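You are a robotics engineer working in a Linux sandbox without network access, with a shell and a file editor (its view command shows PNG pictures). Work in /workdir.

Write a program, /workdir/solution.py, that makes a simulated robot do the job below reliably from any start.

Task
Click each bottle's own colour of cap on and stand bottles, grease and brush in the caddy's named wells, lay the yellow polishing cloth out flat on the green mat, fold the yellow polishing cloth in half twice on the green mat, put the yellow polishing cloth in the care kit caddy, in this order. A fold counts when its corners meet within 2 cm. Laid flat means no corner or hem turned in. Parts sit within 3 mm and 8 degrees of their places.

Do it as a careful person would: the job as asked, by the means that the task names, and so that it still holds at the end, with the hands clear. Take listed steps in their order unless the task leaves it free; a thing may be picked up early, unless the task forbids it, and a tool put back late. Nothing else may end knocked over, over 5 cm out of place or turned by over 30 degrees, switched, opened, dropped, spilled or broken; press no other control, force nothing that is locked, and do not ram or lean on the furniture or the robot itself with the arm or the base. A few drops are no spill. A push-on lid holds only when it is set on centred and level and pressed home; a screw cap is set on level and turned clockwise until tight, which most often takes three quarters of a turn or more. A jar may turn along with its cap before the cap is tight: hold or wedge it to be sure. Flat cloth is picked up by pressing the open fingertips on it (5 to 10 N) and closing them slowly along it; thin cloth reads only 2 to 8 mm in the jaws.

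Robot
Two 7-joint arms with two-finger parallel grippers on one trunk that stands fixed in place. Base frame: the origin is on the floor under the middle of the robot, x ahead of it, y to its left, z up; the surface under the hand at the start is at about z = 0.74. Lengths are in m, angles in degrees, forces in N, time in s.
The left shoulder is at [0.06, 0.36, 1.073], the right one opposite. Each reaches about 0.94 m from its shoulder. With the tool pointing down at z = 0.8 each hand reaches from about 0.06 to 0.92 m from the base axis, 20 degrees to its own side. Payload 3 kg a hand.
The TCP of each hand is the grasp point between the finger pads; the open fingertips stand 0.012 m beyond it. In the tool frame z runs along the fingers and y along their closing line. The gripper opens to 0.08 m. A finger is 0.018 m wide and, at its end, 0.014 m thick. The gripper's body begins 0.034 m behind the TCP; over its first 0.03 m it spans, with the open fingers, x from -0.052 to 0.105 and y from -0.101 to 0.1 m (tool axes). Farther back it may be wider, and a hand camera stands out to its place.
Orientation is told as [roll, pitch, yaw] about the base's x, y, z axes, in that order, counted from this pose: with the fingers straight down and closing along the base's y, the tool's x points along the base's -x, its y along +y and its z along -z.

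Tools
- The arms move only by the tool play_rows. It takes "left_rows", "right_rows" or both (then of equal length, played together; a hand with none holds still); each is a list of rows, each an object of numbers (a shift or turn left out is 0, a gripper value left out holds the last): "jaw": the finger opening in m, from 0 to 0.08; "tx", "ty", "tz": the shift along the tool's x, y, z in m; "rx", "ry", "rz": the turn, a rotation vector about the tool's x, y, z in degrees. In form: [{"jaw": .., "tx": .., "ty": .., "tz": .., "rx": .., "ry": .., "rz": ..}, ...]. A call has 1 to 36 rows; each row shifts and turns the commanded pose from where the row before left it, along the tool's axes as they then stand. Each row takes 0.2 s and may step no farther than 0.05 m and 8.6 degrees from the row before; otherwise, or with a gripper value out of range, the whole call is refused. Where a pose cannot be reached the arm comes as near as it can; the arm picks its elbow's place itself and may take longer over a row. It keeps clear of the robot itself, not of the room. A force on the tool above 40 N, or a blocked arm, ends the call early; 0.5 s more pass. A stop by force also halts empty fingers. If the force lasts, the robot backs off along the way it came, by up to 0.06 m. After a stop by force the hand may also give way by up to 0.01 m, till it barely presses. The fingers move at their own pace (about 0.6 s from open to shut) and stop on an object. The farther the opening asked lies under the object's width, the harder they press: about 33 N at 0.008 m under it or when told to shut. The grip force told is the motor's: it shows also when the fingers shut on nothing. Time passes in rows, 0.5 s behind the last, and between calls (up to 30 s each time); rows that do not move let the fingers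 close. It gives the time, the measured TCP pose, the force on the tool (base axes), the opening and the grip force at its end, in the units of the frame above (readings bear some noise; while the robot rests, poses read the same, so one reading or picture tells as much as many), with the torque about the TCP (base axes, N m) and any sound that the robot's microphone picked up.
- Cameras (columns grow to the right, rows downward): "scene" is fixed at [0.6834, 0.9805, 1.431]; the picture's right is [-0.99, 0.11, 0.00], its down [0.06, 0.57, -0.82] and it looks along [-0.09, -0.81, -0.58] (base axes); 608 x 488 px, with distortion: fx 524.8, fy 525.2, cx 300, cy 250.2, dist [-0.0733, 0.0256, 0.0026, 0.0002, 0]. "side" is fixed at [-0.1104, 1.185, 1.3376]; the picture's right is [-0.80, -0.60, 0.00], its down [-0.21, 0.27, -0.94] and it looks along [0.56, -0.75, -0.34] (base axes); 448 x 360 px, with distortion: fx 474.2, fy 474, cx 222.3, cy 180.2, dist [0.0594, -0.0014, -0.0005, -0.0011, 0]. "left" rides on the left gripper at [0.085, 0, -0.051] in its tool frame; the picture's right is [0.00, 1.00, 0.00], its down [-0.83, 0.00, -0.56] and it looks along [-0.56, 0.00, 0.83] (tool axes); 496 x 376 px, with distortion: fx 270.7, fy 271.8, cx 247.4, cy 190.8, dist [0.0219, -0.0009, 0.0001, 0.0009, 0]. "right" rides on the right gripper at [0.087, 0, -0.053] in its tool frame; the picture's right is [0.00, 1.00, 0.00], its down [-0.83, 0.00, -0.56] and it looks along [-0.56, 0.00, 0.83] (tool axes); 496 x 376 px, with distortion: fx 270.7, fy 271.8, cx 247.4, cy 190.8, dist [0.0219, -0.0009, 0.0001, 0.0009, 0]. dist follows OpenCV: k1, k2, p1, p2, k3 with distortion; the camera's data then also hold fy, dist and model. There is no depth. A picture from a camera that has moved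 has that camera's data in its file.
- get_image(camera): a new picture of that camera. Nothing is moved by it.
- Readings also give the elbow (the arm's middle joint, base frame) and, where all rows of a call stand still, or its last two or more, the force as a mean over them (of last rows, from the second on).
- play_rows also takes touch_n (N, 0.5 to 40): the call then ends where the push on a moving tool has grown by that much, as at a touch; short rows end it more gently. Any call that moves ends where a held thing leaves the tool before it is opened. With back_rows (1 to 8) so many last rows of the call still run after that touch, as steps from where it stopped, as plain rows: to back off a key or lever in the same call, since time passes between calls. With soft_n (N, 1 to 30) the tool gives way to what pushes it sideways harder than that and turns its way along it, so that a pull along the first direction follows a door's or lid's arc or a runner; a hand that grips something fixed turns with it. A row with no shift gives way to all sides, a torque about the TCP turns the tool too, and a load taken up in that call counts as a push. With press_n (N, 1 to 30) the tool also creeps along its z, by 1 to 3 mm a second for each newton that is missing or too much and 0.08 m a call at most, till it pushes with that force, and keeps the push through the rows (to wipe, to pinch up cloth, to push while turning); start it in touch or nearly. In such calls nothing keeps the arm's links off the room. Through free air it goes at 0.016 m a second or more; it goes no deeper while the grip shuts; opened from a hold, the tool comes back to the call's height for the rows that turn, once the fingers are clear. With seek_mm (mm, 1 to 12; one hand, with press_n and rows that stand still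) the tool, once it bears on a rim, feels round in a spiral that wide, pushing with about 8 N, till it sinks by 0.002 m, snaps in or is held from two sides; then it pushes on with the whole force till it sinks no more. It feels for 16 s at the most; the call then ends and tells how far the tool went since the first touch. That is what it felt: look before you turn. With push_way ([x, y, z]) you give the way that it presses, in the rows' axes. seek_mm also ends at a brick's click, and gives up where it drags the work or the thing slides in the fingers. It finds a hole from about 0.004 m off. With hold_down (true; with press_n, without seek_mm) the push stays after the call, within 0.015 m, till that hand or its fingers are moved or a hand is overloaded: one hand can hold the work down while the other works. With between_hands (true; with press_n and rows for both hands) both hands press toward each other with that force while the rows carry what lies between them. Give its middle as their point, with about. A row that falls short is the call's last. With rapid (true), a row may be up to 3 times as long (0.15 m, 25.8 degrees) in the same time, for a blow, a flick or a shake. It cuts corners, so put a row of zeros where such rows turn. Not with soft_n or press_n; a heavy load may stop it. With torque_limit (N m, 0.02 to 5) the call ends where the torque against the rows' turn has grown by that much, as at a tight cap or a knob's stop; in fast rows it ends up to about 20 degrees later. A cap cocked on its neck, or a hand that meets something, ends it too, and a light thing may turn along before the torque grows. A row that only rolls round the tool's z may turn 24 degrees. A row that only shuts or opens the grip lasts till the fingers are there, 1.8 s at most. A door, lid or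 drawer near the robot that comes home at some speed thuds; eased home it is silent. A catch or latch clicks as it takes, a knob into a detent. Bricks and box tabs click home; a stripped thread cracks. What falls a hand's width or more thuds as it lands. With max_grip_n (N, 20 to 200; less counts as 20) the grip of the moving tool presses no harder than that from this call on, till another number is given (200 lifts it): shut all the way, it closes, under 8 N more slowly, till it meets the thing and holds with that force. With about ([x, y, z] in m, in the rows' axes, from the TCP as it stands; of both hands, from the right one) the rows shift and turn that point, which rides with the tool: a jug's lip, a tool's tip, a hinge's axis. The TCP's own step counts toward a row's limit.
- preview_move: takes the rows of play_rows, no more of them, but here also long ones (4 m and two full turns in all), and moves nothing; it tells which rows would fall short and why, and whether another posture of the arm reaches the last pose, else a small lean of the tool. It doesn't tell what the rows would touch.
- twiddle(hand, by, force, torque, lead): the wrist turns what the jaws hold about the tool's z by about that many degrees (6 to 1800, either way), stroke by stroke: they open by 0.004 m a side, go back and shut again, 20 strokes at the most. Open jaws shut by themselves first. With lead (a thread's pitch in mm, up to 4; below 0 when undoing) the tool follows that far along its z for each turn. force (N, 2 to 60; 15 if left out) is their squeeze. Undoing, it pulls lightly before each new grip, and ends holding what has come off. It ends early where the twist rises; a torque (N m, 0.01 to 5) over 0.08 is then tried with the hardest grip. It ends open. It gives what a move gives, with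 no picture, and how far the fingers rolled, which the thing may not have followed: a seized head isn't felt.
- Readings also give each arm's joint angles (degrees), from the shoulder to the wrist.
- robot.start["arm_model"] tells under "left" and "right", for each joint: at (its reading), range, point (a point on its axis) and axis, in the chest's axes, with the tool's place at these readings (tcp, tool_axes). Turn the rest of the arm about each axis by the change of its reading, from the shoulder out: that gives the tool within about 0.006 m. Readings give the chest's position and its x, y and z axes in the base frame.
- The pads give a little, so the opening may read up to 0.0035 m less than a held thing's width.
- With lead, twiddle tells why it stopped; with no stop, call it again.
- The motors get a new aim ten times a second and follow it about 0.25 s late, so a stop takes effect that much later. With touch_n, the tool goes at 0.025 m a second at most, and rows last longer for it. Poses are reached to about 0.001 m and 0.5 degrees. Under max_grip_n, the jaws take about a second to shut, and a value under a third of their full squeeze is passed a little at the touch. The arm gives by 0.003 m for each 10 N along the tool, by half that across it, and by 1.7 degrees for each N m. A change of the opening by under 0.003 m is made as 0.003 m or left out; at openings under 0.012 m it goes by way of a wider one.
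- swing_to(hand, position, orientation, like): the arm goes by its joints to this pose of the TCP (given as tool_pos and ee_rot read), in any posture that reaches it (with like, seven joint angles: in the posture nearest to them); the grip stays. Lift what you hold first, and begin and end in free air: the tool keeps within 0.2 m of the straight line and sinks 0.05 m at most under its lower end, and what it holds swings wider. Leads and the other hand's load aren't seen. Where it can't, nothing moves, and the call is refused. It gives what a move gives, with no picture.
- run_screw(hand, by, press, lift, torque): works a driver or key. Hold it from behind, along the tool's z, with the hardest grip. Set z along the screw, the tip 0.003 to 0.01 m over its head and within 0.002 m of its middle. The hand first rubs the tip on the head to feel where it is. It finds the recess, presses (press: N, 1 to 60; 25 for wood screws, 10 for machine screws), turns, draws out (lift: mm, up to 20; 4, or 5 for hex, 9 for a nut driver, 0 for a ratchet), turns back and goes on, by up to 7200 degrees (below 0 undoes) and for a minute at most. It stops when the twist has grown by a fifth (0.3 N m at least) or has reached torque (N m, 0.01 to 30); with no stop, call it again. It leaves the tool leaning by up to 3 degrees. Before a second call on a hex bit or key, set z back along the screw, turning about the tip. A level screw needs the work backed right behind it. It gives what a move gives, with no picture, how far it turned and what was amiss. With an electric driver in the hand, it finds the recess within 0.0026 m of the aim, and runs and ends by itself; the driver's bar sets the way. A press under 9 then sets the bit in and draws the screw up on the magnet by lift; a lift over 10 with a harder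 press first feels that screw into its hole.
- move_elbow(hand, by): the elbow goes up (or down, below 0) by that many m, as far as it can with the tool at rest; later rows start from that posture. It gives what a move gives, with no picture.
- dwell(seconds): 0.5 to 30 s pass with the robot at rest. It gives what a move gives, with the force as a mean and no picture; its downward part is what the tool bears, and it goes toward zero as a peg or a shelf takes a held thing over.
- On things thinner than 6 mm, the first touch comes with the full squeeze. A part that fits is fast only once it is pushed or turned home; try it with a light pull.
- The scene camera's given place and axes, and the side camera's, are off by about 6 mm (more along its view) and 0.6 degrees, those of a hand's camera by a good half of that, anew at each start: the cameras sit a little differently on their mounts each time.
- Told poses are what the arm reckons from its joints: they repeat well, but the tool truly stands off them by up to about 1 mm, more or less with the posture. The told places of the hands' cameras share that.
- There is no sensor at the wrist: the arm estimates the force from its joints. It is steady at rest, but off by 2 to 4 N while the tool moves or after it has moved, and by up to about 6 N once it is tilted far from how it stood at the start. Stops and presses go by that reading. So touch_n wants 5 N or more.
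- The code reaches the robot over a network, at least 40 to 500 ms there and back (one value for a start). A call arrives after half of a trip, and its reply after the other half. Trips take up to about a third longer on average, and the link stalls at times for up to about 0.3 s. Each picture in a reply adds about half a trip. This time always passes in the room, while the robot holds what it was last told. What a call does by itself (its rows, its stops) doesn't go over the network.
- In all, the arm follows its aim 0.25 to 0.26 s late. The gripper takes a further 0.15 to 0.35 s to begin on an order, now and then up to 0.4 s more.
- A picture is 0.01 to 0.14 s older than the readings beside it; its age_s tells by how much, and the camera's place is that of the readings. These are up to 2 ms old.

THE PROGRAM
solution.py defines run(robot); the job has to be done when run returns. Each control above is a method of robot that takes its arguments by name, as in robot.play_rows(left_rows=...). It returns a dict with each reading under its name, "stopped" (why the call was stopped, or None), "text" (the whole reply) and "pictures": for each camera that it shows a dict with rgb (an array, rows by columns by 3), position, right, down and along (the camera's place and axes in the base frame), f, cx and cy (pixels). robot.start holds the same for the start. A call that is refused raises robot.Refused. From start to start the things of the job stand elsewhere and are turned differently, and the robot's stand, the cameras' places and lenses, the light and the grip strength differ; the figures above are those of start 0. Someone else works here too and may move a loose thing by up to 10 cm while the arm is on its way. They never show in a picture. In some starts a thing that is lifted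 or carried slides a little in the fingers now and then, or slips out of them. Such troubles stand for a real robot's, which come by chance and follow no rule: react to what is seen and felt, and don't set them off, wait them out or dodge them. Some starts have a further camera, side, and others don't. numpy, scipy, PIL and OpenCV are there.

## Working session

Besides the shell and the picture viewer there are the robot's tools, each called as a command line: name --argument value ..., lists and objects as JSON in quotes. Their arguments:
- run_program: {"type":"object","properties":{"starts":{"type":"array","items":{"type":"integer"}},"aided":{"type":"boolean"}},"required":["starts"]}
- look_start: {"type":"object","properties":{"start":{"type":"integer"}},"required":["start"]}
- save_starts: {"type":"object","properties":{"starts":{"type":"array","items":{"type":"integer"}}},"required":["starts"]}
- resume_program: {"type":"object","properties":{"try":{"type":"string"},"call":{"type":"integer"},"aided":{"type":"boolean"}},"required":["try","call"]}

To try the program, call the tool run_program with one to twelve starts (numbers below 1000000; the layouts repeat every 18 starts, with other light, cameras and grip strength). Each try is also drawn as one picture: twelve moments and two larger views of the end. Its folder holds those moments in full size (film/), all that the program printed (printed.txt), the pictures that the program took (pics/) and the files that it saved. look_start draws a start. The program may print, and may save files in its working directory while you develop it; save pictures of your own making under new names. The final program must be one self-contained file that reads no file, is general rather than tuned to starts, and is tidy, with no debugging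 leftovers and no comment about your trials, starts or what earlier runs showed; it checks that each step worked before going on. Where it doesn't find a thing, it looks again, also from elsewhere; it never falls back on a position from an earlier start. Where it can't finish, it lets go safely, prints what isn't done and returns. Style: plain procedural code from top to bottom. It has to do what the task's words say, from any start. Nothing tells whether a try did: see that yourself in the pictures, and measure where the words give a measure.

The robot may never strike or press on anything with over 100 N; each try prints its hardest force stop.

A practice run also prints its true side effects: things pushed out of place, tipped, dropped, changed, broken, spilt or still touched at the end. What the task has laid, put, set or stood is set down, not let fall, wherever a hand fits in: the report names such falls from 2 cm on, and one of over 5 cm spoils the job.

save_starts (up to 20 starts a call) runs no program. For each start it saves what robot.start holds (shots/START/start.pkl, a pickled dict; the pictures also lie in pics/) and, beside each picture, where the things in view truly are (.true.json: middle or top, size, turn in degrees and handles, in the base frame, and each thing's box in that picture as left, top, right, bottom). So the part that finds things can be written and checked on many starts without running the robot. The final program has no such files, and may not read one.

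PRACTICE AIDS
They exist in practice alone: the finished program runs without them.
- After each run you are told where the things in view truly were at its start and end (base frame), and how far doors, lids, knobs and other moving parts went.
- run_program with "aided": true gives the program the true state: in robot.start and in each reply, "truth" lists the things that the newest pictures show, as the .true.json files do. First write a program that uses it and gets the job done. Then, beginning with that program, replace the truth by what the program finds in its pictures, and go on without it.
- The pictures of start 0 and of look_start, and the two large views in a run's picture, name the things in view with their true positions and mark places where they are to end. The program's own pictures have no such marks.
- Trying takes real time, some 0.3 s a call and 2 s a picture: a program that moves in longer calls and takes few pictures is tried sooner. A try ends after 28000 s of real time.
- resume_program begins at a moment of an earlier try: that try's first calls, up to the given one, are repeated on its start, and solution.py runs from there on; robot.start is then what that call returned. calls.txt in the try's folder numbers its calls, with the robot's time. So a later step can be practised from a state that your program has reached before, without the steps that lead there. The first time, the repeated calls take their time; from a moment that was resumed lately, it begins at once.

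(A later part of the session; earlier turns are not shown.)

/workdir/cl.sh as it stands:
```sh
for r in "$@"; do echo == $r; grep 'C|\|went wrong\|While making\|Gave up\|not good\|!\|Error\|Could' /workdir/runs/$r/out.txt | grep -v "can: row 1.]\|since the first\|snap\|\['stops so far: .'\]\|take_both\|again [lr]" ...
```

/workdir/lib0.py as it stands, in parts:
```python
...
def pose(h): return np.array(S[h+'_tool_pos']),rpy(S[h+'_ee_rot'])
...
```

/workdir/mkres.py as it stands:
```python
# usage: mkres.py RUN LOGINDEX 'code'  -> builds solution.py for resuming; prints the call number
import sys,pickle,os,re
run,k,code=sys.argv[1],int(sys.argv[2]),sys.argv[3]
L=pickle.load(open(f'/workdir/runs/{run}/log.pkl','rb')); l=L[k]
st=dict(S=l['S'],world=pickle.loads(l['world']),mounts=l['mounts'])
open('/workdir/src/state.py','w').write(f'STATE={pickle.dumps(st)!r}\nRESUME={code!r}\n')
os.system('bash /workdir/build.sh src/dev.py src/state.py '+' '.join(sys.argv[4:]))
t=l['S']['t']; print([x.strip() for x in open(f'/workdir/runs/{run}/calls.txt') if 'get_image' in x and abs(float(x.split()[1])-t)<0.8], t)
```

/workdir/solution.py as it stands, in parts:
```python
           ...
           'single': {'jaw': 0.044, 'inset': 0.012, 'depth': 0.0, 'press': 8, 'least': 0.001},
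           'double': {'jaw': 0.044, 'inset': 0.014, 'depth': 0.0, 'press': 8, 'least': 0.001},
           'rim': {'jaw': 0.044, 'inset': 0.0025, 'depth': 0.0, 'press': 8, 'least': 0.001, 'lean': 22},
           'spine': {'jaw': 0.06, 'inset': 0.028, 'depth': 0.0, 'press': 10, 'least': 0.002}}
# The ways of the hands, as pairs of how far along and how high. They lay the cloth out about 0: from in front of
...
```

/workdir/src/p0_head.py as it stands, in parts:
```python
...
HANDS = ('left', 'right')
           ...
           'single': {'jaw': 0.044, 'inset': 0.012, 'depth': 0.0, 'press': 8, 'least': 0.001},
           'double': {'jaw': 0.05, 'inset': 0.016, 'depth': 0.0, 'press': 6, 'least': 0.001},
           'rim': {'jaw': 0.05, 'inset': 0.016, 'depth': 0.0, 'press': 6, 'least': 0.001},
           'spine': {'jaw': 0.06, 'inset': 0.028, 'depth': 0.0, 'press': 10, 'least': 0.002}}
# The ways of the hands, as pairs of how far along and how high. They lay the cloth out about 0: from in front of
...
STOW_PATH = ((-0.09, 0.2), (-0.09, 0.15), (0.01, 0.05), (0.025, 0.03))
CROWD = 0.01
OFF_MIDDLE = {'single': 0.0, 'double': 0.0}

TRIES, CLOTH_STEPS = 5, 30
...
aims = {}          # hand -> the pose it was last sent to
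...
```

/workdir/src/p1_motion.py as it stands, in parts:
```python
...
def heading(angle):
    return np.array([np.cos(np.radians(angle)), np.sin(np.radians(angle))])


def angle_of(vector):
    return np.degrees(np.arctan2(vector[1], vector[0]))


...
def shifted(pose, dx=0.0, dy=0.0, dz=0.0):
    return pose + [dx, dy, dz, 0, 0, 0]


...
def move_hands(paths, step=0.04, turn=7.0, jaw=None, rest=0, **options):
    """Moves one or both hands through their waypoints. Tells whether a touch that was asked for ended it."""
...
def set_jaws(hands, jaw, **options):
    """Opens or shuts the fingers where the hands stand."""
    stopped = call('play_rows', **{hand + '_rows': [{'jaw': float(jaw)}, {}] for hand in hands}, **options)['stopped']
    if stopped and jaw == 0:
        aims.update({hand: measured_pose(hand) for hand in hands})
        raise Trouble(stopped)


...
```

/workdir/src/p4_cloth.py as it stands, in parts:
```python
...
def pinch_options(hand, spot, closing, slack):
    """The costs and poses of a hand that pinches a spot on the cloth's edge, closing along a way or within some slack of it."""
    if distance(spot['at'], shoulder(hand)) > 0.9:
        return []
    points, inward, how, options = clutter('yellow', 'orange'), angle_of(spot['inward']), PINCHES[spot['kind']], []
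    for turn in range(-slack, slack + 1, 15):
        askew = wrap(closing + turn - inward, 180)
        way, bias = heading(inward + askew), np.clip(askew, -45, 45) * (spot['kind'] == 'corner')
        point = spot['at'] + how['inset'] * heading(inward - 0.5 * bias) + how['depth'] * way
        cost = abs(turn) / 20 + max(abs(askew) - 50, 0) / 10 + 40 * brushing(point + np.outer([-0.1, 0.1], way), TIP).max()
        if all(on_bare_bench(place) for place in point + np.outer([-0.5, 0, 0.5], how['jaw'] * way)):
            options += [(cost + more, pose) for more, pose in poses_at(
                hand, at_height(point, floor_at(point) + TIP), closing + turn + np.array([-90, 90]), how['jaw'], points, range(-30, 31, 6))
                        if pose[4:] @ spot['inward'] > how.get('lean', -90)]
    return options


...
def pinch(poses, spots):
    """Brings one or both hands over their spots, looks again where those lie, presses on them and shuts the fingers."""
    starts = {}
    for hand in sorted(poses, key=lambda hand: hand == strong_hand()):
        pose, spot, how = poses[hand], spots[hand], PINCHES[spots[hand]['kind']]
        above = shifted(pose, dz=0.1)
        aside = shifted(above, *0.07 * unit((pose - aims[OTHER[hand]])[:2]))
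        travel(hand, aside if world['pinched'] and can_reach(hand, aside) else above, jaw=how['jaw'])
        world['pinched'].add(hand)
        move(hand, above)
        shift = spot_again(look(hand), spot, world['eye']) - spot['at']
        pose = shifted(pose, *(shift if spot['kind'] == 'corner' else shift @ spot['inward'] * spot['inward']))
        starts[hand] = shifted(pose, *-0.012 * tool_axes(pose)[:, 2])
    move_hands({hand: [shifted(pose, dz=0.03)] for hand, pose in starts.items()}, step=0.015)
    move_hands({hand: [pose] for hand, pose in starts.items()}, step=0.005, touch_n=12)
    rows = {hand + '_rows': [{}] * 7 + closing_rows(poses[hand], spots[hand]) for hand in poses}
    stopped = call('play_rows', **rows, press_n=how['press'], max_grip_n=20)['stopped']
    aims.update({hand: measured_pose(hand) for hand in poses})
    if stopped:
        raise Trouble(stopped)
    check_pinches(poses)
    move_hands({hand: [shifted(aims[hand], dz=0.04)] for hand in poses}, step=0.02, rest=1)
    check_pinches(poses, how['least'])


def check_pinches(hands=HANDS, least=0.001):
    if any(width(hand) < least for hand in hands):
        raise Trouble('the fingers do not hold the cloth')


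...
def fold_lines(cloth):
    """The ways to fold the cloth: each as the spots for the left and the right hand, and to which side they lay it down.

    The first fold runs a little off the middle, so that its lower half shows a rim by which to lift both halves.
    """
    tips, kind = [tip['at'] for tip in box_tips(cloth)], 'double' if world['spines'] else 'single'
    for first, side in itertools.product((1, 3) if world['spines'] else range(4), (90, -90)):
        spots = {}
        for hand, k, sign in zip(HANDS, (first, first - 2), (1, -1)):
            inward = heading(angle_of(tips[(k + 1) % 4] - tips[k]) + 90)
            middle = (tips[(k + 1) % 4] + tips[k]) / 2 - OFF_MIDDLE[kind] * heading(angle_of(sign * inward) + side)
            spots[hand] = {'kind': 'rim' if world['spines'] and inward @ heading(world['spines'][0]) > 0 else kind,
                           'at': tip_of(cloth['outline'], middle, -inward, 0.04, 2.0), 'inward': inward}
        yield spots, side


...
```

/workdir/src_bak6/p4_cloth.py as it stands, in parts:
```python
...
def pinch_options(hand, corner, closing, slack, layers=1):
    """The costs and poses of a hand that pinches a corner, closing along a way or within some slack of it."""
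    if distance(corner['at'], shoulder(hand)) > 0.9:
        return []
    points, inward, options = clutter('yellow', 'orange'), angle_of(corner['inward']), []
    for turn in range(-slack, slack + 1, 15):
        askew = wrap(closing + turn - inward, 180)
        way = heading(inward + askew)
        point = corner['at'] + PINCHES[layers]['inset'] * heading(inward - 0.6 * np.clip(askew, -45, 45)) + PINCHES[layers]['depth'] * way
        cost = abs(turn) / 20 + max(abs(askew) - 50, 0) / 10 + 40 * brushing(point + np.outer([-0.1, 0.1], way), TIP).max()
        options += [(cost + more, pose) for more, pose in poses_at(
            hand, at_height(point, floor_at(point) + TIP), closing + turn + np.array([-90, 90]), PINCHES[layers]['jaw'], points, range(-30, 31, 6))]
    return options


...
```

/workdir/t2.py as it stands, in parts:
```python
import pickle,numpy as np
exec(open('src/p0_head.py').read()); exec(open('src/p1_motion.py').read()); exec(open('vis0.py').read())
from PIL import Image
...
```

```bash
cd /workdir && cat src/p2_vision.py
```

```text
# ---------------------------------------------------------------- pictures

def prepared(picture, camera):
    """A picture with its camera's pose as arrays, its colour maps, and the pixels that no finger hides."""
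    view = {'camera': camera, 'rgb': balanced(picture['rgb'].astype(np.float32)),
            'told': (np.array(picture['position']), np.array([picture[name] for name in ('right', 'down', 'along')])),
            'lens': np.array([[picture['f'], 0, picture['cx']], [0, picture.get('fy', picture['f']), picture['cy']], [0, 0, 1]]),
            'dist': np.array(picture.get('dist', np.zeros(5)), float)}
    view = mounted(view, mounts.get(camera, np.zeros(6)))
    view.update(colour_maps(view['rgb']), free=np.ones(view['rgb'].shape[:2], np.float32))
    if camera in HANDS:
        pose = measured_pose(camera)
        for box in hand_boxes(width(camera))[len(HAND_BOXES):]:
            view = hiding(view, box_corners(pose, [box]))
    return view


def hiding(view, points, margin=4):
    """The view without the patch that some points span."""
    free, hull = view['free'].copy(), cv2.convexHull(project(view, points).astype(np.int32))
    cv2.polylines(cv2.fillConvexPoly(free, hull, 0.0), [hull], True, 0.0, 2 * margin)
    return {**view, 'free': free}


def mounted(view, mount):
    """The view with its camera shifted (mm) and turned (degrees) in its own axes."""
    point, axes = view['told']
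    turn = Rotation.from_rotvec(mount[3:], degrees=True).as_matrix()
    return {**view, 'at': point + mount[:3] @ axes / 1000, 'axes': turn.T @ axes}


def look(camera):
    return prepared(call('get_image', camera=camera)['pictures'][camera], camera)


def ramp(value, low, high):
    return np.clip((value - low) / (high - low), 0, 1).astype(np.float32)


def balanced(rgb):
    """The picture without the colour cast that its grey things show."""
    pixels = rgb[::4, ::4].reshape(-1, 3)
    top = pixels.max(axis=1)
    grey = (top > 50) & (top < 240) & (pixels.min(axis=1) > 0.68 * top) & (pixels @ [-0.5, 1, -0.5] < 0.07 * top)
    if grey.sum() < 200:
        return rgb
    cast = np.median(pixels[grey] / pixels[grey].mean(axis=1, keepdims=True), axis=0)
    glare = ramp(rgb.min(axis=2, keepdims=True), 225, 250)
    return rgb / (cast + glare * (cast.min() - cast))


def colour_maps(rgb):
    """For each colour of the job, how surely each pixel has it (0 to 1)."""
    r, g, b = cv2.GaussianBlur(rgb, (0, 0), 0.7).transpose(2, 0, 1)
    top, low = np.maximum(np.maximum(r, g), b) + 10, np.minimum(np.minimum(r, g), b)
    redness = (r - g) / np.maximum(r - b, 1)
    warm = ramp((r - b) / top, 0.25, 0.45)
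    greenness = g - (r + b) / 2
    greenish = ramp(greenness / top, 0.07, 0.13) * ramp((g - np.maximum(r, b)) / top, 0.0, 0.06)
    of_mat = greenness[(greenish > 0.9) & (greenness < 0.22 * top)]
    glaring = ramp(greenness / (np.percentile(of_mat, 80) if len(of_mat) > 3000 else 20), 1.25, 1.55)
    return {'blue': ramp((b - np.maximum(r, 0.9 * g)) / np.minimum(top, 150), 0.14, 0.32), 'mat': greenish,
            'green': greenish * np.maximum(ramp(greenness / top, 0.235, 0.3), glaring),
            'yellow': warm * ramp(redness, 0.46, 0.41) * ramp((g - b) / top, 0.22, 0.32),
            'wood': warm * ramp(redness, 0.36, 0.41) * ramp(redness, 0.64, 0.58),
            'orange': warm * ramp(redness, 0.58, 0.64),
            'grey': ramp((top - 10 - low) / top, 0.3, 0.2), 'light': np.log(low + 10),
            'cream': np.log(low + 10) + 1.5 * np.clip(np.log((r + 10) / (b + 10)), -0.1, 0.1)}


def project(view, points):
    local = (np.asarray(points, float) - view['at']) @ view['axes'].T
    x, y = np.moveaxis(local[..., :2] / np.maximum(local[..., 2:], 1e-3), -1, 0)
    k1, k2, p1, p2, k3 = view['dist']
    r2 = np.minimum(x * x + y * y, 4.0)
    gain = 1 + k1 * r2 + k2 * r2 ** 2 + k3 * r2 ** 3
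    bent = np.stack([x * gain + 2 * p1 * x * y + p2 * (r2 + 2 * x * x), y * gain + p1 * (r2 + 2 * y * y) + 2 * p2 * x * y], -1)
    return np.clip(bent * np.diag(view['lens'])[:2] + view['lens'][:2, 2], -2000, 2000)


def on_level(view, pixels, z):
    """Where the rays through some pixels meet the level z."""
    flat = cv2.undistortPoints(np.asarray(pixels, float).reshape(-1, 1, 2), view['lens'], view['dist']).reshape(-1, 2)
    rays = np.column_stack([flat, np.ones(len(flat))]) @ view['axes']
    return view['at'][:2] + rays[:, :2] * (np.reshape(z, (-1, 1)) - view['at'][2]) / np.minimum(rays[:, 2:], -1e-3)


def make_grid(middle, yaw, half_length, half_width, cell):
    """Level points in rows and columns; the columns advance along the yaw."""
    along, across = (np.arange(-round(half / cell), round(half / cell) + 1) * cell for half in (half_length, half_width))
    return middle[:2] + along[None, :, None] * heading(yaw) + across[:, None, None] * heading(yaw + 90)


def grid_points(grid, cells):
    return grid[0, 0] + np.asarray(cells, float) @ np.array([grid[0, 1] - grid[0, 0], grid[1, 0] - grid[0, 0]])


def grid_cells(grid, points):
    return (points - grid[0, 0]) @ np.linalg.inv(np.array([grid[0, 1] - grid[0, 0], grid[1, 0] - grid[0, 0]]))


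def from_above(view, grid, z, *names):
    """The named maps of a view as they would look from straight above, if all lay on the level z."""
    pixels = project(view, np.dstack([grid, np.full(grid.shape[:2], z)])).astype(np.float32)
    return [cv2.remap(view[name], pixels, None, cv2.INTER_LINEAR) for name in names]


def disc(radius):
    return cv2.getStructuringElement(cv2.MORPH_ELLIPSE, (2 * radius + 1, 2 * radius + 1))


def blobs(mask, least=1):
    """The connected patches of a mask, largest first, each as its cells (column, row)."""
    count, labels, stats, _ = cv2.connectedComponentsWithStats(mask.astype(np.uint8))
    order = [k for k in 1 + np.argsort(-stats[1:count, cv2.CC_STAT_AREA]) if stats[k, cv2.CC_STAT_AREA] >= least]
    return [np.argwhere(labels == k)[:, ::-1] for k in order[:40]]


def rectangle(points):
    """Middle, yaw of the long side, length and breadth of the least rectangle round some points."""
    middle, (a, b), yaw = cv2.minAreaRect((points * 1000).astype(np.float32))
    return np.array(middle) / 1000, yaw if a >= b else yaw + 90, max(a, b) / 1000, min(a, b) / 1000


# ---------------------------------------------------------------- finding the mat, the wall and the caddy

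def find_mat(views):
    """The mat's middle and the yaw of its long side, pointing away from the robot; None if it isn't seen."""
    grid = make_grid(np.array([0.65, 0.0]), 0, 0.6, 1.0, 0.004)
    best = None
    for view in views:
        green = cv2.morphologyEx((from_above(view, grid, MAT_TOP, 'mat')[0] > 0.5).astype(np.uint8), cv2.MORPH_OPEN, disc(7))
        for cells in blobs(green, 3000)[:1]:
            middle, yaw, length, breadth = rectangle(grid_points(grid, cells))
            error = abs(length - MAT_SIZE[0]) + abs(breadth - MAT_SIZE[1]) + (0 if view['camera'] in HANDS else 0.015)
            yaw = angle_of(middle) + wrap(yaw - angle_of(middle), 180)
            if error < 0.12 and (best is None or error < best[0]):
                best = error, middle + (MAT_SIZE[0] - length) / 2 * heading(yaw), yaw
    return best and best[1:]


def find_wall(views):
    """The v of the bench's back edge: the first long step in brightness behind the mat."""
    grid = make_grid(bench_point(-0.1, -0.55), world['mat_yaw'], 0.4, 0.2, 0.004)
    edges = []
    for view in views:
        light, free, grey = from_above(view, grid, TABLE, 'light', 'free', 'grey')
        clear = cv2.erode((free * grey > 0.5).astype(np.uint8), disc(3)) > 0
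        steps = np.where(clear, cv2.Sobel(cv2.GaussianBlur(light, (0, 0), 1.5), -1, 0, 1) / 8, np.nan)
        profile = np.array([abs(np.nanmedian(row)) if np.isfinite(row).sum() > 30 else 0.0 for row in steps])
        strong = np.flatnonzero(profile > max(0.012, 0.5 * profile.max()))
        if len(strong):
            edges.append(bench_coords(grid[strong[-1], 0])[1] - 0.005)
    return float(np.median(edges)) if edges else None


def find_words(view, middle, reach):
    """White words on a dark ground near a point: for each its pixel, its place and its length."""
    grid = make_grid(middle, 0, reach, reach, 0.0006)
    light, free, grey = from_above(view, grid, CADDY_TOP, 'light', 'free', 'grey')
    ground = cv2.morphologyEx(cv2.GaussianBlur(light, (0, 0), 1.0), cv2.MORPH_OPEN, disc(12))
    shine = np.clip(np.exp(light - ground) - 1.2, 0, None) * (grey > 0.3)
    letters = (shine > np.maximum(0.3, 0.3 * cv2.dilate(shine, disc(8)))).astype(np.uint8)
    inside = cv2.erode((free > 0.5).astype(np.uint8), disc(4))
    words = []
    for cells in blobs(cv2.morphologyEx(letters, cv2.MORPH_CLOSE, disc(4)), 300):
        place, yaw, length, breadth = rectangle(grid_points(grid, cells))
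        if 0.018 < length < 0.07 and 0.005 < breadth < 0.018 and inside[cells[:, 1], cells[:, 0]].all():
            place = grid_points(grid, cells.mean(axis=0))
            words.append({'pixel': project(view, at_height(place, CADDY_TOP)), 'yaw': yaw, 'length': length, 'breadth': breadth})
    return words


def caddy_points(caddy, local):
    """Points of the caddy (u along its row of wells, v toward its tray) in the base frame."""
    return caddy[:2] + np.asarray(local)[..., :2] @ np.array([heading(caddy[2]), heading(caddy[2] + 90)])


def find_caddy(view, near, reach=0.25):
    """The caddy's x, y and yaw from its labels, with the pairs (label, pixel) behind them; or None."""
    words = find_words(view, near, reach)
    pairs = [(k, word, on_level(view, word['pixel'], label[2])[0]) for word in words for k, label in enumerate(LABELS)
             if abs(word['length'] - label[3]) < 0.003 and abs(word['breadth'] - label[4]) < 0.003]
    best = None
    for (k1, word1, at1), (k2, word2, at2) in itertools.combinations(pairs, 2):
        if k1 == k2 or abs(distance(at1, at2) - distance(LABELS[k1], LABELS[k2])) > 0.004:
            continue
        yaw = angle_of(at2 - at1) - angle_of(LABELS[k2] - LABELS[k1])
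        caddy = np.array([*(at1 - caddy_points([0, 0, yaw], LABELS[k1])), yaw])
        agree = [(k, word, at) for k, word, at in pairs
                 if distance(at, caddy_points(caddy, LABELS[k])) < 0.005 and abs(wrap(word['yaw'] - yaw, 180)) < 12]
        score = len(agree) - 50 * sum(abs(word['length'] - LABELS[k, 3]) for k, word, _ in agree)
        if 'caddy' in world:
            score += 0.8 * (abs(wrap(yaw - world['caddy'][2])) < 40)
        if score > 2.4 and (best is None or score > best[0]):
            best = score, caddy, agree
    if best is None:
        return None
    _, caddy, agree = best
    labels, places = LABELS[[k for k, _, _ in agree]], np.array([at for _, _, at in agree])
    caddy = least_squares(lambda guess: 1000 * (caddy_points(guess, labels) - places).ravel(), caddy, loss='soft_l1').x
    return caddy, [(k, word['pixel']) for k, word, _ in agree]


def fit_mount(sightings, caddy):
    """How a hand's camera sits on its mount, from several views of the labels; also the mean miss in mm."""
    def misses(unknown):
        found = [1000 * (on_level(mounted(view, unknown[:6]), [pixel for _, pixel in seen], LABELS[[k for k, _ in seen], 2])
                         - caddy_points(unknown[6:] * [0.001, 0.001, 1], LABELS[[k for k, _ in seen]])).ravel()
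                 for view, seen in sightings]
        return np.concatenate(found + [0.3 * unknown[:6] / [3, 3, 3, 0.35, 0.35, 0.35]])
    fit = least_squares(misses, np.concatenate([np.zeros(6), caddy * [1000, 1000, 1]]), loss='soft_l1', f_scale=0.4)
    return fit.x[:6], np.abs(fit.fun[:-6]).mean()


# ---------------------------------------------------------------- finding the parts

def outline(name, section, yaw):
    """Points round a stretch of a part, given as pairs of height and radius, about the middle of its foot."""
    if name == 'brush':
        flat = np.array([[a, b] for a in np.linspace(-0.03, 0.03, 7) for b in (-0.01, 0.01)]) @ np.array([heading(yaw), heading(yaw + 90)])
        return np.array([[*point, z] for z, _ in section for point in flat])
    return np.array([[*(radius * heading(angle)), z] for z, radius in section for angle in range(0, 360, 15)])


def stencil(view, grid, level, name, foot, yaw):
    """Weights that add up to 1 where the part's colour should show and to -1 on a band round the part."""
    canvas = np.zeros(grid.shape[:2], np.uint8)
    for coloured, section in sections(name):
        rays = foot + outline(name, section, yaw) - view['at']
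        cells = grid_cells(grid, view['at'][:2] + rays[:, :2] * (level - view['at'][2]) / rays[:, 2:])
        cv2.fillConvexPoly(canvas, cv2.convexHull(np.round(cells * 16).astype(np.int32)), 2 if coloured else 1, shift=4)
    band = (cv2.dilate(canvas, disc(round(0.004 / distance(grid[0, 0], grid[0, 1])))) > 0) & (canvas == 0)
    return ((canvas == 2) / max((canvas == 2).sum(), 1) - band / max(band.sum(), 1)).astype(np.float32)


def sections(name):
    """A part's stretches from the foot up, each with whether it bears the part's colour."""
    part = PARTS[name]
    if world['capped'].get(name):
        return part['sections'] + [(True, [(part['seat'], CAP_RADIUS), (part['seat'] + CAP_HEIGHT, CAP_RADIUS)])]
    return part['sections']


def skin(name, foot, yaw):
    """Points all over a part."""
    profile = np.array([level for _, section in sections(name) for level in section])
    heights = np.linspace(0, profile[-1, 0], 12)
    return foot + outline(name, np.column_stack([heights, np.interp(heights, *profile[np.argsort(profile[:, 0])].T)]), yaw)


def part_height(name):
    return sections(name)[-1][1][-1][0]


def fit_lid(view, foot, reach, cell):
    """Seeks the grease tub's pale round lid by its edge. Gives how well it fits (0 to 1), the foot and a yaw."""
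    radius, level = grip_width('grease') / 2, foot[2] + part_height('grease')
    grid = make_grid(foot, 0, reach + radius + 0.004, reach + radius + 0.004, cell)
    cream, free, grey = from_above(view, grid, level, 'cream', 'free', 'grey')
    blur = max(0.8 * cell, (view['at'][2] - level) / view['lens'][0, 0])
    slopes = np.array(np.gradient(cv2.GaussianBlur(cream, (0, 0), blur / cell), cell))[::-1]
    slopes *= cv2.erode(free, disc(1 + round(2 * blur / cell))) / np.hypot(np.linalg.norm(slopes, axis=0), 0.02 / blur)
    offsets = make_grid(np.zeros(2), 0, radius + 0.004, radius + 0.004, cell).transpose(2, 0, 1)
    spans = np.linalg.norm(offsets, axis=0) + 1e-9
    ring, inside = np.exp(-0.5 * ((spans - radius) / blur) ** 2), spans < radius - 0.002
    scores = sum(cv2.matchTemplate(slope.astype(np.float32), (-offset / spans * ring / ring.sum()).astype(np.float32), cv2.TM_CCORR)
                 for slope, offset in zip(slopes, offsets))
    scores *= ramp(cv2.matchTemplate(grey, (inside / inside.sum()).astype(np.float32), cv2.TM_CCORR), 0.4, 0.7)
    near_best = np.clip(scores - scores.max() + 0.03, 0, None)
    row, column = (np.average(index, weights=near_best) - size // 2 for index, size in zip(np.indices(scores.shape), scores.shape))
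    return float(scores.max()), foot + [column * cell, row * cell, 0], 0.0


def fit_part(view, name, foot, yaw=0.0, reach=0.008, cell=0.0005):
    """Slides a part's stencil over a view. Gives how well it fits at best (0 to 1), the foot and the yaw."""
    if name == 'grease':
        return fit_lid(view, foot, reach, cell)
    level = foot[2] + 0.8 * part_height(name)
    slant = distance(foot, view['at']) / max(view['at'][2] - foot[2] - part_height(name), 0.03)
    half = 0.045 + part_height(name) * min(slant, 1.5)
    yaws = yaw + np.arange(-6.0, 6.1, 1.0) if name == 'brush' else [0.0]
    for _ in range(2):
        grid = make_grid(foot, 0, half + reach, half + reach, cell)
        colour, free = from_above(view, grid, level, PARTS[name]['colour'], 'free')
        margin = round(reach / cell)
        inner = grid[margin:-margin, margin:-margin]
        scores = np.array([cv2.matchTemplate(colour * free, stencil(view, inner, level, name, foot, turn), cv2.TM_CCORR)
                           for turn in yaws])
        near_best = np.clip(scores - scores.max() + 0.01, 0, None)
        turn, row, column = (np.average(index, weights=near_best) for index in np.indices(scores.shape))
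        foot, yaw = foot + [(column - margin) * cell, (row - margin) * cell, 0], float(np.interp(turn, range(len(yaws)), yaws))
        reach, yaws = 4 * cell, yaw + np.arange(-2.0, 2.1, 0.5) if name == 'brush' else [0.0]
    return float(scores.max()), foot, yaw


def view_middle(view):
    """The point of the bench in the middle of what a hand's camera sees past the fingers."""
    return on_level(view, [[view['lens'][0, 2], 0.35 * len(view['free'])]], TABLE)[0]


def find_part(view, name):
    """The best fit of a part in a view; None if it isn't there."""
    if name == 'grease':
        guesses = [fit_lid(view, at_height(view_middle(view), TABLE), 0.33, 0.002)[1:]]
    else:
        mask = cv2.morphologyEx((view[PARTS[name]['colour']] * view['free'] > 0.5).astype(np.uint8), cv2.MORPH_OPEN, disc(1))
        level = TABLE + 0.8 * PARTS[name].get('seat', part_height(name))
        boxes = [rectangle(on_level(view, pixels, level)) for pixels in blobs(mask, 25)]
        guesses = [(middle, yaw) for middle, yaw, length, _ in boxes if length < 0.13]
    fits = [fit_part(view, name, at_height(middle, floor_at(middle)), yaw, 0.02, 0.001) for middle, yaw in guesses if on_bench(middle)]
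    fits = [fit_part(view, name, at_height(foot, floor_at(foot)), yaw, 0.003) for score, foot, yaw in fits if score > 0.4]
    best = max(fits, key=lambda fit: fit[0], default=None)
    if best and name == 'grease':
        expected = name in world['parts'] and distance(best[1], world['parts'][name][0]) < 0.015
        return best if best[0] > (0.72 if expected else 0.82) else None
    return best if best and best[0] > 0.55 else None


def on_bench(point, beyond=0.05):
    u, v = bench_coords(point)
    return -0.7 < u < 0.25 and world['wall'] < v < MAT_SIZE[1] / 2 + beyond


def caddy_coords(points):
    caddy = world['caddy']
    return (np.asarray(points)[..., :2] - caddy[:2]) @ np.array([heading(caddy[2]), heading(caddy[2] + 90)]).T


def floor_at(point):
    """The height of what a part would stand on at a point."""
    if 'caddy' in world and (np.abs(caddy_coords(point)) < CADDY_SIZE / 2).all():
        return CADDY_FLOOR
    return MAT_TOP if (np.abs(bench_coords(point)) < MAT_SIZE / 2).all() else TABLE


# ---------------------------------------------------------------- finding the cloth

def find_cloth(view, level=CLOTH_LEVEL):
    """The cloth's outline (anticlockwise, a point every 2 mm), its area, middle and corners; None if it isn't seen."""
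    grid = make_grid(view_middle(view), 0, 0.4, 0.4, 0.001)
    yellow, free = from_above(view, grid, level, 'yellow', 'free')
    mask = cv2.morphologyEx((yellow * free > 0.5).astype(np.uint8), cv2.MORPH_CLOSE, disc(1))
    contours = cv2.findContours(cv2.morphologyEx(mask, cv2.MORPH_OPEN, disc(1)), cv2.RETR_EXTERNAL, cv2.CHAIN_APPROX_NONE)[0]
    contour = max(contours, key=cv2.contourArea, default=None)
    if contour is None or cv2.contourArea(contour) < 2000:
        return None
    cells = contour[::1 if cv2.contourArea(contour, True) > 0 else -1, 0].astype(float)
    cells = np.mean([np.roll(cells, k, axis=0) for k in (-1, 0, 1)], axis=0)
    way = np.cumsum(np.linalg.norm(cells - np.roll(cells, 1, axis=0), axis=1))
    cells = np.column_stack([np.interp(np.arange(0, way[-1], 2), way, axis, period=way[-1]) for axis in cells.T])
    clear = cv2.erode((free > 0.5).astype(np.uint8), disc(4), borderValue=0)[tuple(np.round(cells).astype(int).T[::-1])] > 0
    moments, points = cv2.moments(contour), grid_points(grid, cells)
    return {'outline': points, 'whole': clear.all(), 'area': moments['m00'] * 1e-6, 'corners': find_corners(points, clear),
            'middle': grid_points(grid, [moments['m10'] / moments['m00'], moments['m01'] / moments['m00']])}


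def fit_line(points):
    """A point of the line through some points, its direction from the first to the last, and their scatter round it."""
    _, spread, axes = np.linalg.svd(points - points.mean(axis=0))
    return points.mean(axis=0), axes[0] * np.sign(axes[0] @ (points[-1] - points[0])), spread[1] / np.sqrt(len(points))


def find_corners(outline, clear):
    """The tips of an outline, each with how much it looks like a corner of the cloth itself: square, sharp and straight."""
    ahead, behind = ((np.roll(outline, k, axis=0) - outline).T for k in (-8, 8))
    angles = (angle_of(behind) - angle_of(ahead)) % 360
    corners = []
    for k in np.flatnonzero((angles < 145) & (angles <= np.min([np.roll(angles, k) for k in range(-7, 8)], axis=0))):
        if clear[np.arange(k - 8, k + 9) % len(clear)].all():
            (a, first, bent_a), (b, second, bent_b) = (fit_line(outline[(k + way * np.arange(2, 14)) % len(outline)]) for way in (1, -1))
            angle = (angle_of(second) - angle_of(first)) % 360
            meet = a + first * np.linalg.lstsq(np.column_stack([first, -second]), b - a, rcond=None)[0][0]
            blunt = np.linalg.norm(outline - meet, axis=1).min()
            flaws = ((angle - 90) / 22) ** 2 + (max(blunt - 0.0012, 0) / 0.002) ** 2 + ((bent_a + bent_b) / 0.0015) ** 2
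            corners.append({'kind': 'corner', 'at': meet if blunt < 0.004 else outline[k], 'inward': heading(angle_of(first) + angle / 2),
                            'quality': float(np.exp(-flaws / 2)), 'index': k})
    return corners


def hem_flaws(cloth, a, b):
    """How little the outline, going anticlockwise from one tip to another, looks like one whole hem; under 5 it does."""
    line, outline = angle_of(b['at'] - a['at']), np.roll(cloth['outline'], -a['index'], axis=0)
    bend = np.abs((outline[:(b['index'] - a['index']) % len(outline)] - a['at']) @ heading(line + 90)).max()
    skews = wrap(np.array([angle_of(a['inward']) - 45, angle_of(b['inward']) - 135]) - line)
    return ((distance(a['at'], b['at']) - SIDE) / 0.012) ** 2 + (bend / 0.016) ** 2 + ((skews / 16) ** 2).sum() + 2 - a['quality'] - b['quality']


def tip_of(outline, near, outward, reach, pull=0.0):
    """The point of an outline, within a reach of some place, that lies farthest in a direction; None if there is none.

    With some pull, the point of a straight stretch is the one abreast of the place.
    """
    points = outline[np.linalg.norm(outline - near, axis=1) < reach]
    return points[(points @ outward - pull * np.abs((points - near) @ [-outward[1], outward[0]])).argmax()] if len(points) else None


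def spot_again(view, spot, eye):
    """Where a spot on the cloth's edge lies that was first seen from an eye. It may stand up, so it is sought along that first ray."""
    cloth, foot, options = find_cloth(view), at_height(spot['at'], CLOTH_LEVEL), []
    for rise in np.arange(0.0, 0.04, 0.002) if cloth else ():
        place = on_level(view, project(view, foot + rise * (eye - foot) / (eye - foot)[2]), CLOTH_LEVEL)[0]
        tip = tip_of(cloth['outline'], place, -spot['inward'], 0.015, 0.4)
        if tip is not None:
            options.append((distance(tip, place) + 0.15 * rise, on_level(view, project(view, at_height(tip, CLOTH_LEVEL)), CLOTH_LEVEL + rise)[0]))
    if not options:
        raise Trouble('the cloth is not where it was seen')
    return cheapest(options)[1]


def box_tips(cloth):
    """The four corners, anticlockwise, of a cloth that is roughly a rectangle; the first two share a short side."""
    middle, yaw, _, _ = rectangle(cloth['outline'])
    return [{'kind': 'corner', 'at': tip_of(cloth['outline'], middle, heading(angle), 1.0), 'inward': -heading(angle)}
            for angle in yaw + np.arange(-45, 270, 90)]
```

```bash
cd /workdir && cp -r src src_bak7 && python3 - <<'E'
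import re
p='src/p0_head.py'; s=open(p).read()
s=s.replace("""           'double': {'jaw': 0.05, 'inset': 0.016, 'depth': 0.0, 'press': 6, 'least': 0.001},
           'rim': {'jaw': 0.05, 'inset': 0.016, 'depth': 0.0, 'press': 6, 'least': 0.001},
""","""           'double': {'jaw': 0.044, 'inset': 0.014, 'depth': 0.0, 'press': 8, 'least': 0.001},
           'hems': {'jaw': 0.044, 'inset': 0.022, 'depth': 0.0, 'press': 8, 'least': 0.001},
""").replace("OFF_MIDDLE = {'single': 0.0, 'double': 0.0}\n","")
open(p,'w').write(s)
p='src/p4_cloth.py'; s=open(p).read()
s=s.replace("""points, range(-30, 31, 6))
                        if pose[4:] @ spot['inward'] > how.get('lean', -90)]""","""points, range(-30, 31, 6))]""")
s=s.replace('''    """The ways to fold the cloth: each as the spots for the left and the right hand, and to which side they lay it down.

    The first fold runs a little off the middle, so that its lower half shows a rim by which to lift both halves.
    """''','''    """The ways to fold the cloth: each as the spots for the left and the right hand, and to which side they lay it down."""''')
s=s.replace("for hand, k, sign in zip(HANDS, (first, first - 2), (1, -1)):","for hand, k in zip(HANDS, (first, first - 2)):")
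s=s.replace(" / 2 - OFF_MIDDLE[kind] * heading(angle_of(sign * inward) + side)"," / 2")
s=s.replace("'kind': 'rim' if","'kind': 'hems' if")
s=s.replace("""    check_pinches(poses)
    move_hands({hand: [shifted(aims[hand], dz=0.04)]""","""    check_pinches(poses)
    if max(map(width, poses)) > JAMMED:
        set_jaws(poses, 0.0, max_grip_n=200)
    move_hands({hand: [shifted(aims[hand], dz=0.04)]""")
open(p,'w').write(s)
p='src/p0_head.py'; s=open(p).read()
s=s.replace("CROWD = 0.01\n","CROWD = 0.01\nJAMMED = 0.007\n")
open(p,'w').write(s)
E
python3 mkres.py 055_start19 13 'globals()["PICS"]=True
cloth_step()
see_cloth(0.3)'; cat t41.py t42.py t43.py t40.py
```

```text
['266 513.1 s get_image'] 513.0
# hand pictures of a run: t41.py RUN a b cols scale
from off import *
import sys
G=load(*all_parts()); globals().update(G)
ims=[];tags=[]
for spec in sys.argv[1].split('+'):
    run,ks=spec.split(':'); run=[r for r in os.listdir('runs') if r.startswith(run)][-1]; L=log(run)
    for k in map(int,ks.split(',')):
        v=restore(G,L[k]); ims.append(v['rgb']); tags.append('%s %d %s'%(run[:3],k%len(L),L[k]['cam']))
sheet(ims,int(sys.argv[2]),tags=tags,scale=float(sys.argv[3]))
# zoomed jaw views: t42.py RUN
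from off import *
import sys
G=load(*all_parts()); globals().update(G)
run=[r for r in os.listdir('runs') if r.startswith(sys.argv[1])][-1]; L=log(run); ims=[];tags=[]
for k,l in enumerate(L):
    if sys.argv[2] in l['by'] and 'see_cloth' not in l['by'] and l['cam']!='scene':
        v=restore(G,l); ims.append(np.clip(v['rgb'][150:330,157:337]*1.5,0,255)); tags.append(k)
sheet(ims,8,tags=tags,scale=1.1)
# all hand pictures of a run but the second looks: t43.py RUN cols scale
from off import *
import sys
G=load(*all_parts()); globals().update(G)
run=[r for r in os.listdir('runs') if r.startswith(sys.argv[1])][-1]; L=log(run); ims=[];tags=[]
for k,l in enumerate(L):
    if l['cam']!='scene' and l['by'][-3:].count('pinch')<2 and k>=int(sys.argv[4] if len(sys.argv)>4 else 1) and 'search' not in l['by']:
        v=restore(G,l); ims.append(v['rgb']); tags.append('%d %s'%(k,l['cam']))
sheet(ims[:15],int(sys.argv[2]),tags=tags,scale=float(sys.argv[3]))
from off import *
import sys
G=load(*all_parts()); globals().update(G)
for run in sys.argv[1:]:
    L=log(run); restore(G,L[-1]); C=pickle.load(open(f'runs/{run}/calls.pkl','rb'))
    for i,c in enumerate(C):
        if 'pinch' in c['by'] and 'press_n' in c['a'] and 'left_rows' in c['a'] and 'right_rows' in c['a']:
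            out=[]
            for h in HANDS:
                readings.update(C[i-1]['S']); p0=measured_pose(h); f0=np.array(readings[h+'_force'])
                readings.update(c['S']); p=measured_pose(h); ax=measured(h)[1]; f=np.array(readings[h+'_force'])
                lean=np.linalg.norm(p[4:]); tip=p[2]-TIP*np.cos(np.radians(lean))-0.009*np.sin(np.radians(lean))-MAT_TOP
                inner=np.sign(ax[:2,1]@(pickle.loads(L[c['n']-1]['world'])['cloth']-p[:2]))
                out.append('%s(%5.2f,%5.2f) l%2.0f tip%4.1f roll%4.1f f%4.1f>%4.1f w%.1f%s'%(h[0],*bench_coords(p),lean,1000*tip,np.degrees(ax[2,1])*inner,f0[2],f[2],1000*width(h),'*' if width(h)<0.001 else ' '))
            print(run[9:],'%3.0f %.1f'%(c['S']['t'],c['S']['t']-C[i-1]['S']['t']),*out)
```

resume_program --try "055_start19" --call 266 --aided true

```text
start 19: the program ran to its end; ended at 569 s after 34 calls; force stops 0; side effects: none; picture: runs/060_start19/film.png
truly, at the start (base frame, m): oil bottle middle [0.608, 0.11, 0.784], turned -133.0 degrees; wash bottle middle [0.654, 0.0, 0.789], turned 94.0 degrees; grease tub middle [0.544, 0.149, 0.759], turned -122.0 degrees; chain brush middle [0.477, 0.229, 0.758], turned -60.0 degrees; bottle cap middle [0.408, 0.288, 0.75], turned -146.0 degrees; bottle cap middle [0.438, 0.323, 0.75], turned 42.0 degrees; yellow polishing cloth middle [0.632, -0.114, 0.755], its own corners [[0.617, -0.138, 0.741], [0.556, -0.068, 0.741], [0.617, -0.172, 0.759], [0.7, -0.228, 0.741]], 28% lying open; green mat top [0.709, 0.38, 0.742], turned 135.0 degrees; care kit caddy top [0.377, 0.121, 0.744], turned -135.0 degrees; care kit caddy middle [0.408, 0.09, 0.751], turned -135.0 degrees; orange t-shirt middle [0.799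, 0.089, 0.762], its own corners (two of the hem, then the upper outer ends) [[0.818, 0.141, 0.743], [0.8, 0.082, 0.742], [0.732, 0.11, 0.741], [0.911, 0.039, 0.741]], the middle of its top edge [0.792, 0.032, 0.742], 22% lying open
truly, at the end (base frame, m): oil bottle middle [0.523, 0.07, 0.788], turned -131.0 degrees; wash bottle middle [0.493, 0.04, 0.793], turned 109.0 degrees; grease tub middle [0.461, 0.006, 0.763], turned -164.0 degrees; chain brush middle [0.429, -0.026, 0.762], turned -134.0 degrees; bottle cap middle [0.523, 0.07, 0.826], turned -171.0 degrees; bottle cap middle [0.493, 0.04, 0.836], turned 56.0 degrees; yellow polishing cloth middle [0.614, 0.301, 0.747], its own corners [[0.641, 0.206, 0.744], [0.633, 0.206, 0.75], [0.61, 0.217, 0.743], [0.639, 0.215, 0.743]], 27% lying open; green mat top [0.709, 0.38, 0.742], turned 135.0 degrees; care kit caddy top [0.377, 0.121, 0.744], turned -135.0 degrees; orange t-shirt middle [0.799, 0.089, 0.762], its own corners (two of the hem, then the upper outer ends) [[0.818, 0.141, 0.743], [0.8, 0.082, 0.742], [0.732, 0.11, 0.741], [0.911, 0.039, 0.741]], the middle of its top edge [0.792, 0.032, 0.742], 22% lying open; care kit caddy middle [0.408, 0.09, 0.751], turned -135.0 degrees
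```

```bash
cd /workdir && W=260 bash cl.sh 060_start19; python3 t40.py 060_start19
```

```text
== 060_start19
see #0 t515 open 0.51 area 0.54 286x143 gaps [10, 274, 277, 271, 275, 7]
pinch #5 l w3.7  r w3.7 
hang #8 w [3.7, 3.7] [[-19, 68, -138], [-23, 77, -127], [10, 73, -132], [3, 68, -140]]
down #11 w [3.7, 3.7] [[-113, 73, -24], [-107, 79, -18], [-81, 80, -24], [-108, 66, -24]]
folded #12 [[0, 0, 2], [7, 5, 8], [32, 8, 1], [7, -6, 1]] gaps [10, 33, 9, 26, 13, 29]
see #13 t569 open 0.27 area 0.28 148x147 gaps [10, 33, 9, 26, 13, 29]
19 541 4.9 l(-0.07, 0.02) l18 tip 2.1 roll-0.1 f 0.6> 8.3 w3.7  r(-0.17, 0.00) l18 tip 2.4 roll 0.1 f-0.6> 8.2 w4.4 
```

```bash
cd /workdir && python3 t41.py 060:3,4,6,7,9,10,13,12 3 0.9
```

```text
(no output)
```

View /workdir/v/a.png

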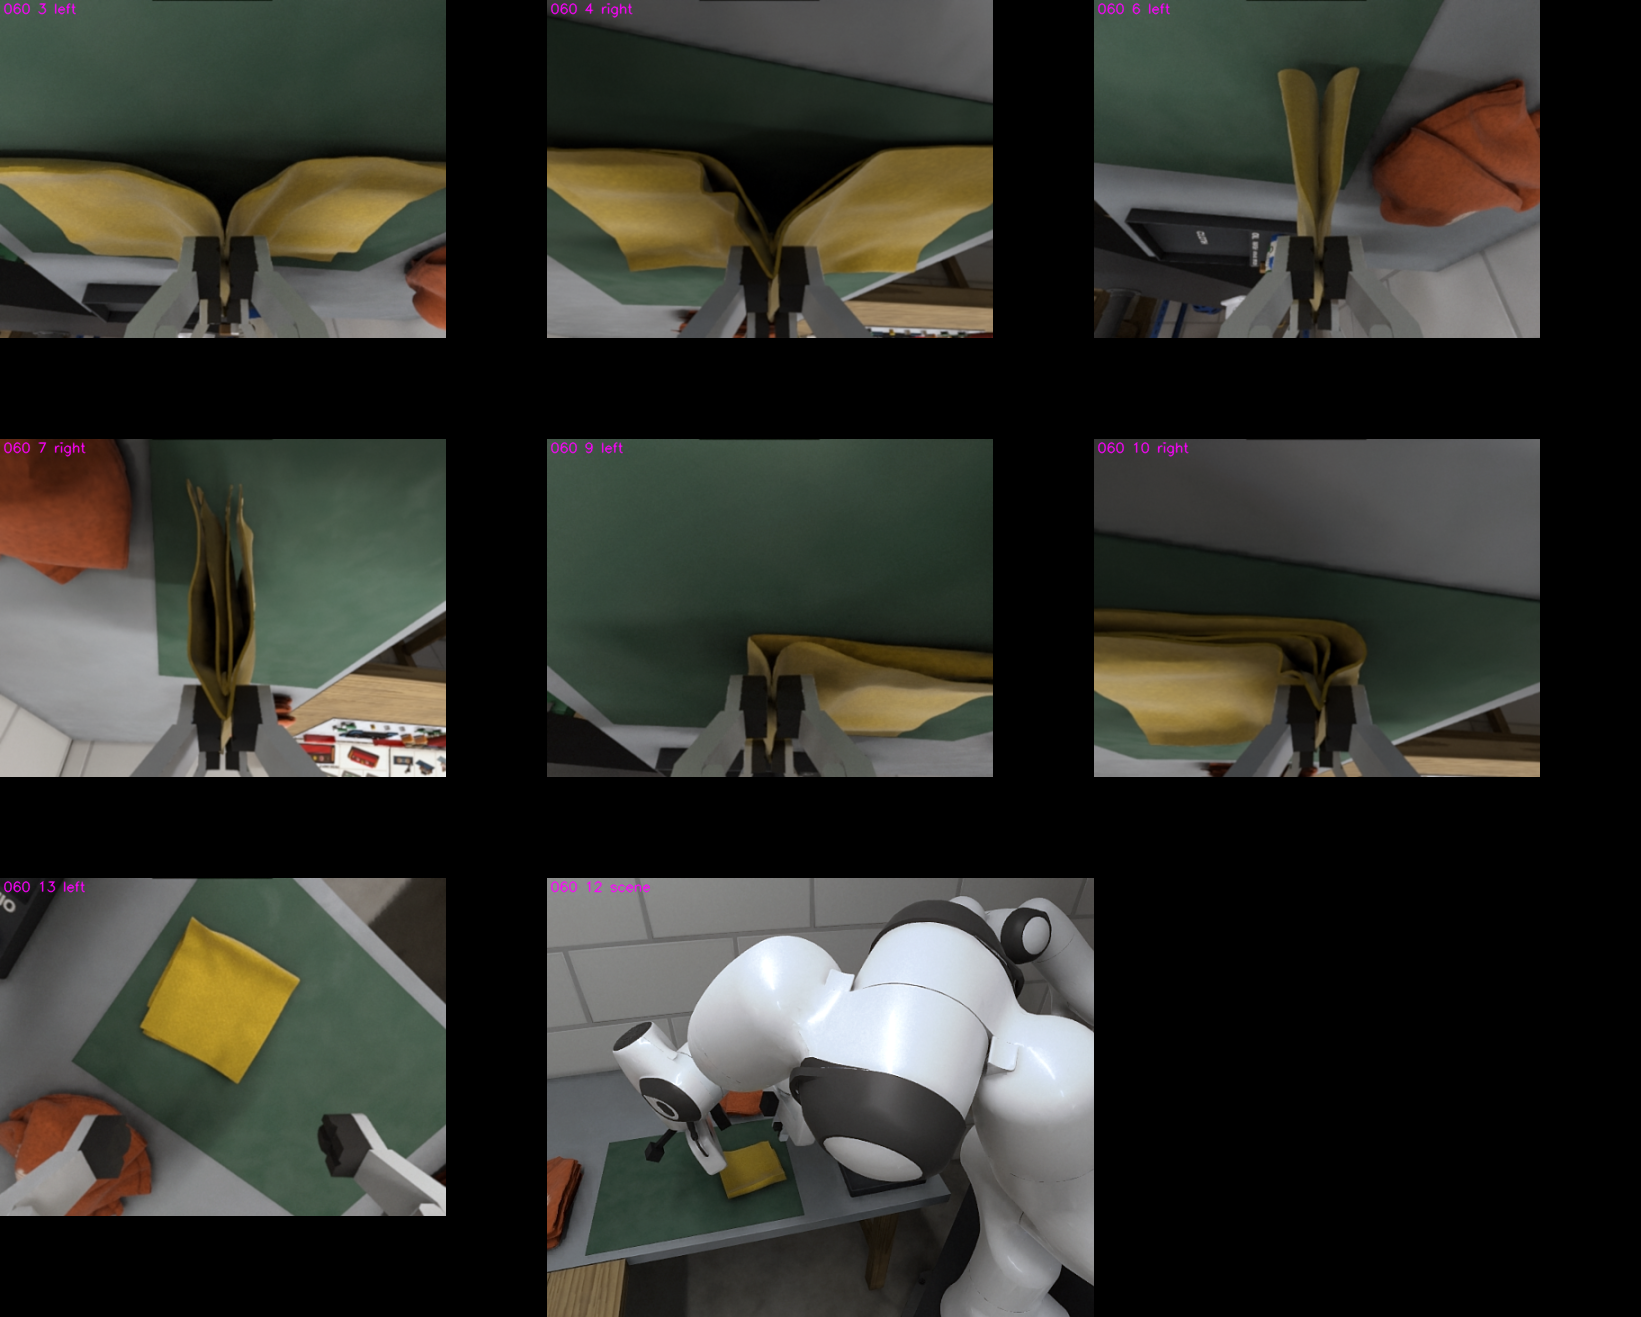

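```bash
cd /workdir && sed -i 's/^FOLD_PATH = .*/FOLD_PATH = np.array([(0.0, 0.06), (-0.03, 0.165), (-0.12, 0.16), (-0.055, 0.11), (-0.01, 0.06), (0.005, 0.024), (0.06, 0.023)])/' src/p0_head.py && python3 mkres.py 055_start19 13 'globals()["PICS"]=True
cloth_step()
cloth_step()
see_cloth(0.3)'
```

```text
['266 513.1 s get_image'] 513.0
```

resume_program --try "055_start19" --call 266 --aided true

```text
start 19: the program ran to its end; ended at 611 s after 55 calls; force stops 0; side effects: none; picture: runs/061_start19/film.png
truly, at the start (base frame, m): oil bottle middle [0.608, 0.11, 0.784], turned -133.0 degrees; wash bottle middle [0.654, 0.0, 0.789], turned 94.0 degrees; grease tub middle [0.544, 0.149, 0.759], turned -122.0 degrees; chain brush middle [0.477, 0.229, 0.758], turned -60.0 degrees; bottle cap middle [0.408, 0.288, 0.75], turned -146.0 degrees; bottle cap middle [0.438, 0.323, 0.75], turned 42.0 degrees; yellow polishing cloth middle [0.632, -0.114, 0.755], its own corners [[0.617, -0.138, 0.741], [0.556, -0.068, 0.741], [0.617, -0.172, 0.759], [0.7, -0.228, 0.741]], 28% lying open; green mat top [0.709, 0.38, 0.742], turned 135.0 degrees; care kit caddy top [0.377, 0.121, 0.744], turned -135.0 degrees; care kit caddy middle [0.408, 0.09, 0.751], turned -135.0 degrees; orange t-shirt middle [0.799, 0.089, 0.762], its own corners (two of the hem, then the upper outer ends) [[0.818, 0.141, 0.743], [0.8, 0.082, 0.742], [0.732, 0.11, 0.741], [0.911, 0.039, 0.741]], the middle of its top edge [0.792, 0.032, 0.742], 22% lying open
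truly, at the end (base frame, m): oil bottle middle [0.523, 0.07, 0.788], turned -131.0 degrees; wash bottle middle [0.493, 0.04, 0.793], turned 109.0 degrees; grease tub middle [0.461, 0.006, 0.763], turned -164.0 degrees; chain brush middle [0.429, -0.026, 0.762], turned -134.0 degrees; bottle cap middle [0.523, 0.07, 0.826], turned -171.0 degrees; bottle cap middle [0.493, 0.04, 0.836], turned 56.0 degrees; yellow polishing cloth middle [0.361, 0.133, 0.753], its own corners [[0.371, 0.036, 0.745], [0.371, 0.032, 0.752], [0.349, 0.064, 0.745], [0.378, 0.054, 0.745]], 25% lying open; green mat top [0.709, 0.38, 0.742], turned 135.0 degrees; care kit caddy top [0.377, 0.121, 0.744], turned -135.0 degrees; care kit caddy middle [0.408, 0.09, 0.751], turned -135.0 degrees; orange t-shirt middle [0.799, 0.089, 0.762], its own corners (two of the hem, then the upper outer ends) [[0.818, 0.141, 0.743], [0.8, 0.082, 0.742], [0.732, 0.11, 0.741], [0.911, 0.039, 0.741]], the middle of its top edge [0.792, 0.032, 0.742], 22% lying open
```

```bash
cd /workdir && W=260 bash cl.sh 061_start19; python3 t40.py 061_start19; python3 t43.py 061 4 0.7
```

```text
== 061_start19
see #0 t515 open 0.51 area 0.54 286x143 gaps [10, 274, 277, 271, 275, 7]
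pinch #5 l w3.7  r w4.1 
hang #8 w [3.7, 4.1] [[-15, 68, -138], [-20, 83, -122], [11, 68, -133], [10, 64, -140]]
down #11 w [3.7, 4.1] [[-100, 81, -22], [-105, 86, -15], [-72, 81, -22], [-95, 72, -22]]
folded #12 [[0, 0, 1], [-3, 4, 8], [27, -1, 1], [4, -10, 1]] gaps [9, 27, 11, 31, 18, 25]
see #13 t571 open 0.26 area 0.27 148x139 gaps [9, 27, 11, 31, 18, 25]
stow_cloth
pinch #17 l w5.9 
see #18 t611 open 0.25 area 0.29 149x147 gaps [8, 36, 19, 39, 24, 31]
19 542 5.1 l(-0.07, 0.02) l18 tip 2.0 roll-0.1 f-0.2> 8.6 w4.4  r(-0.16,-0.00) l18 tip 3.2 roll 0.3 f 0.6> 9.0 w8.1 
```

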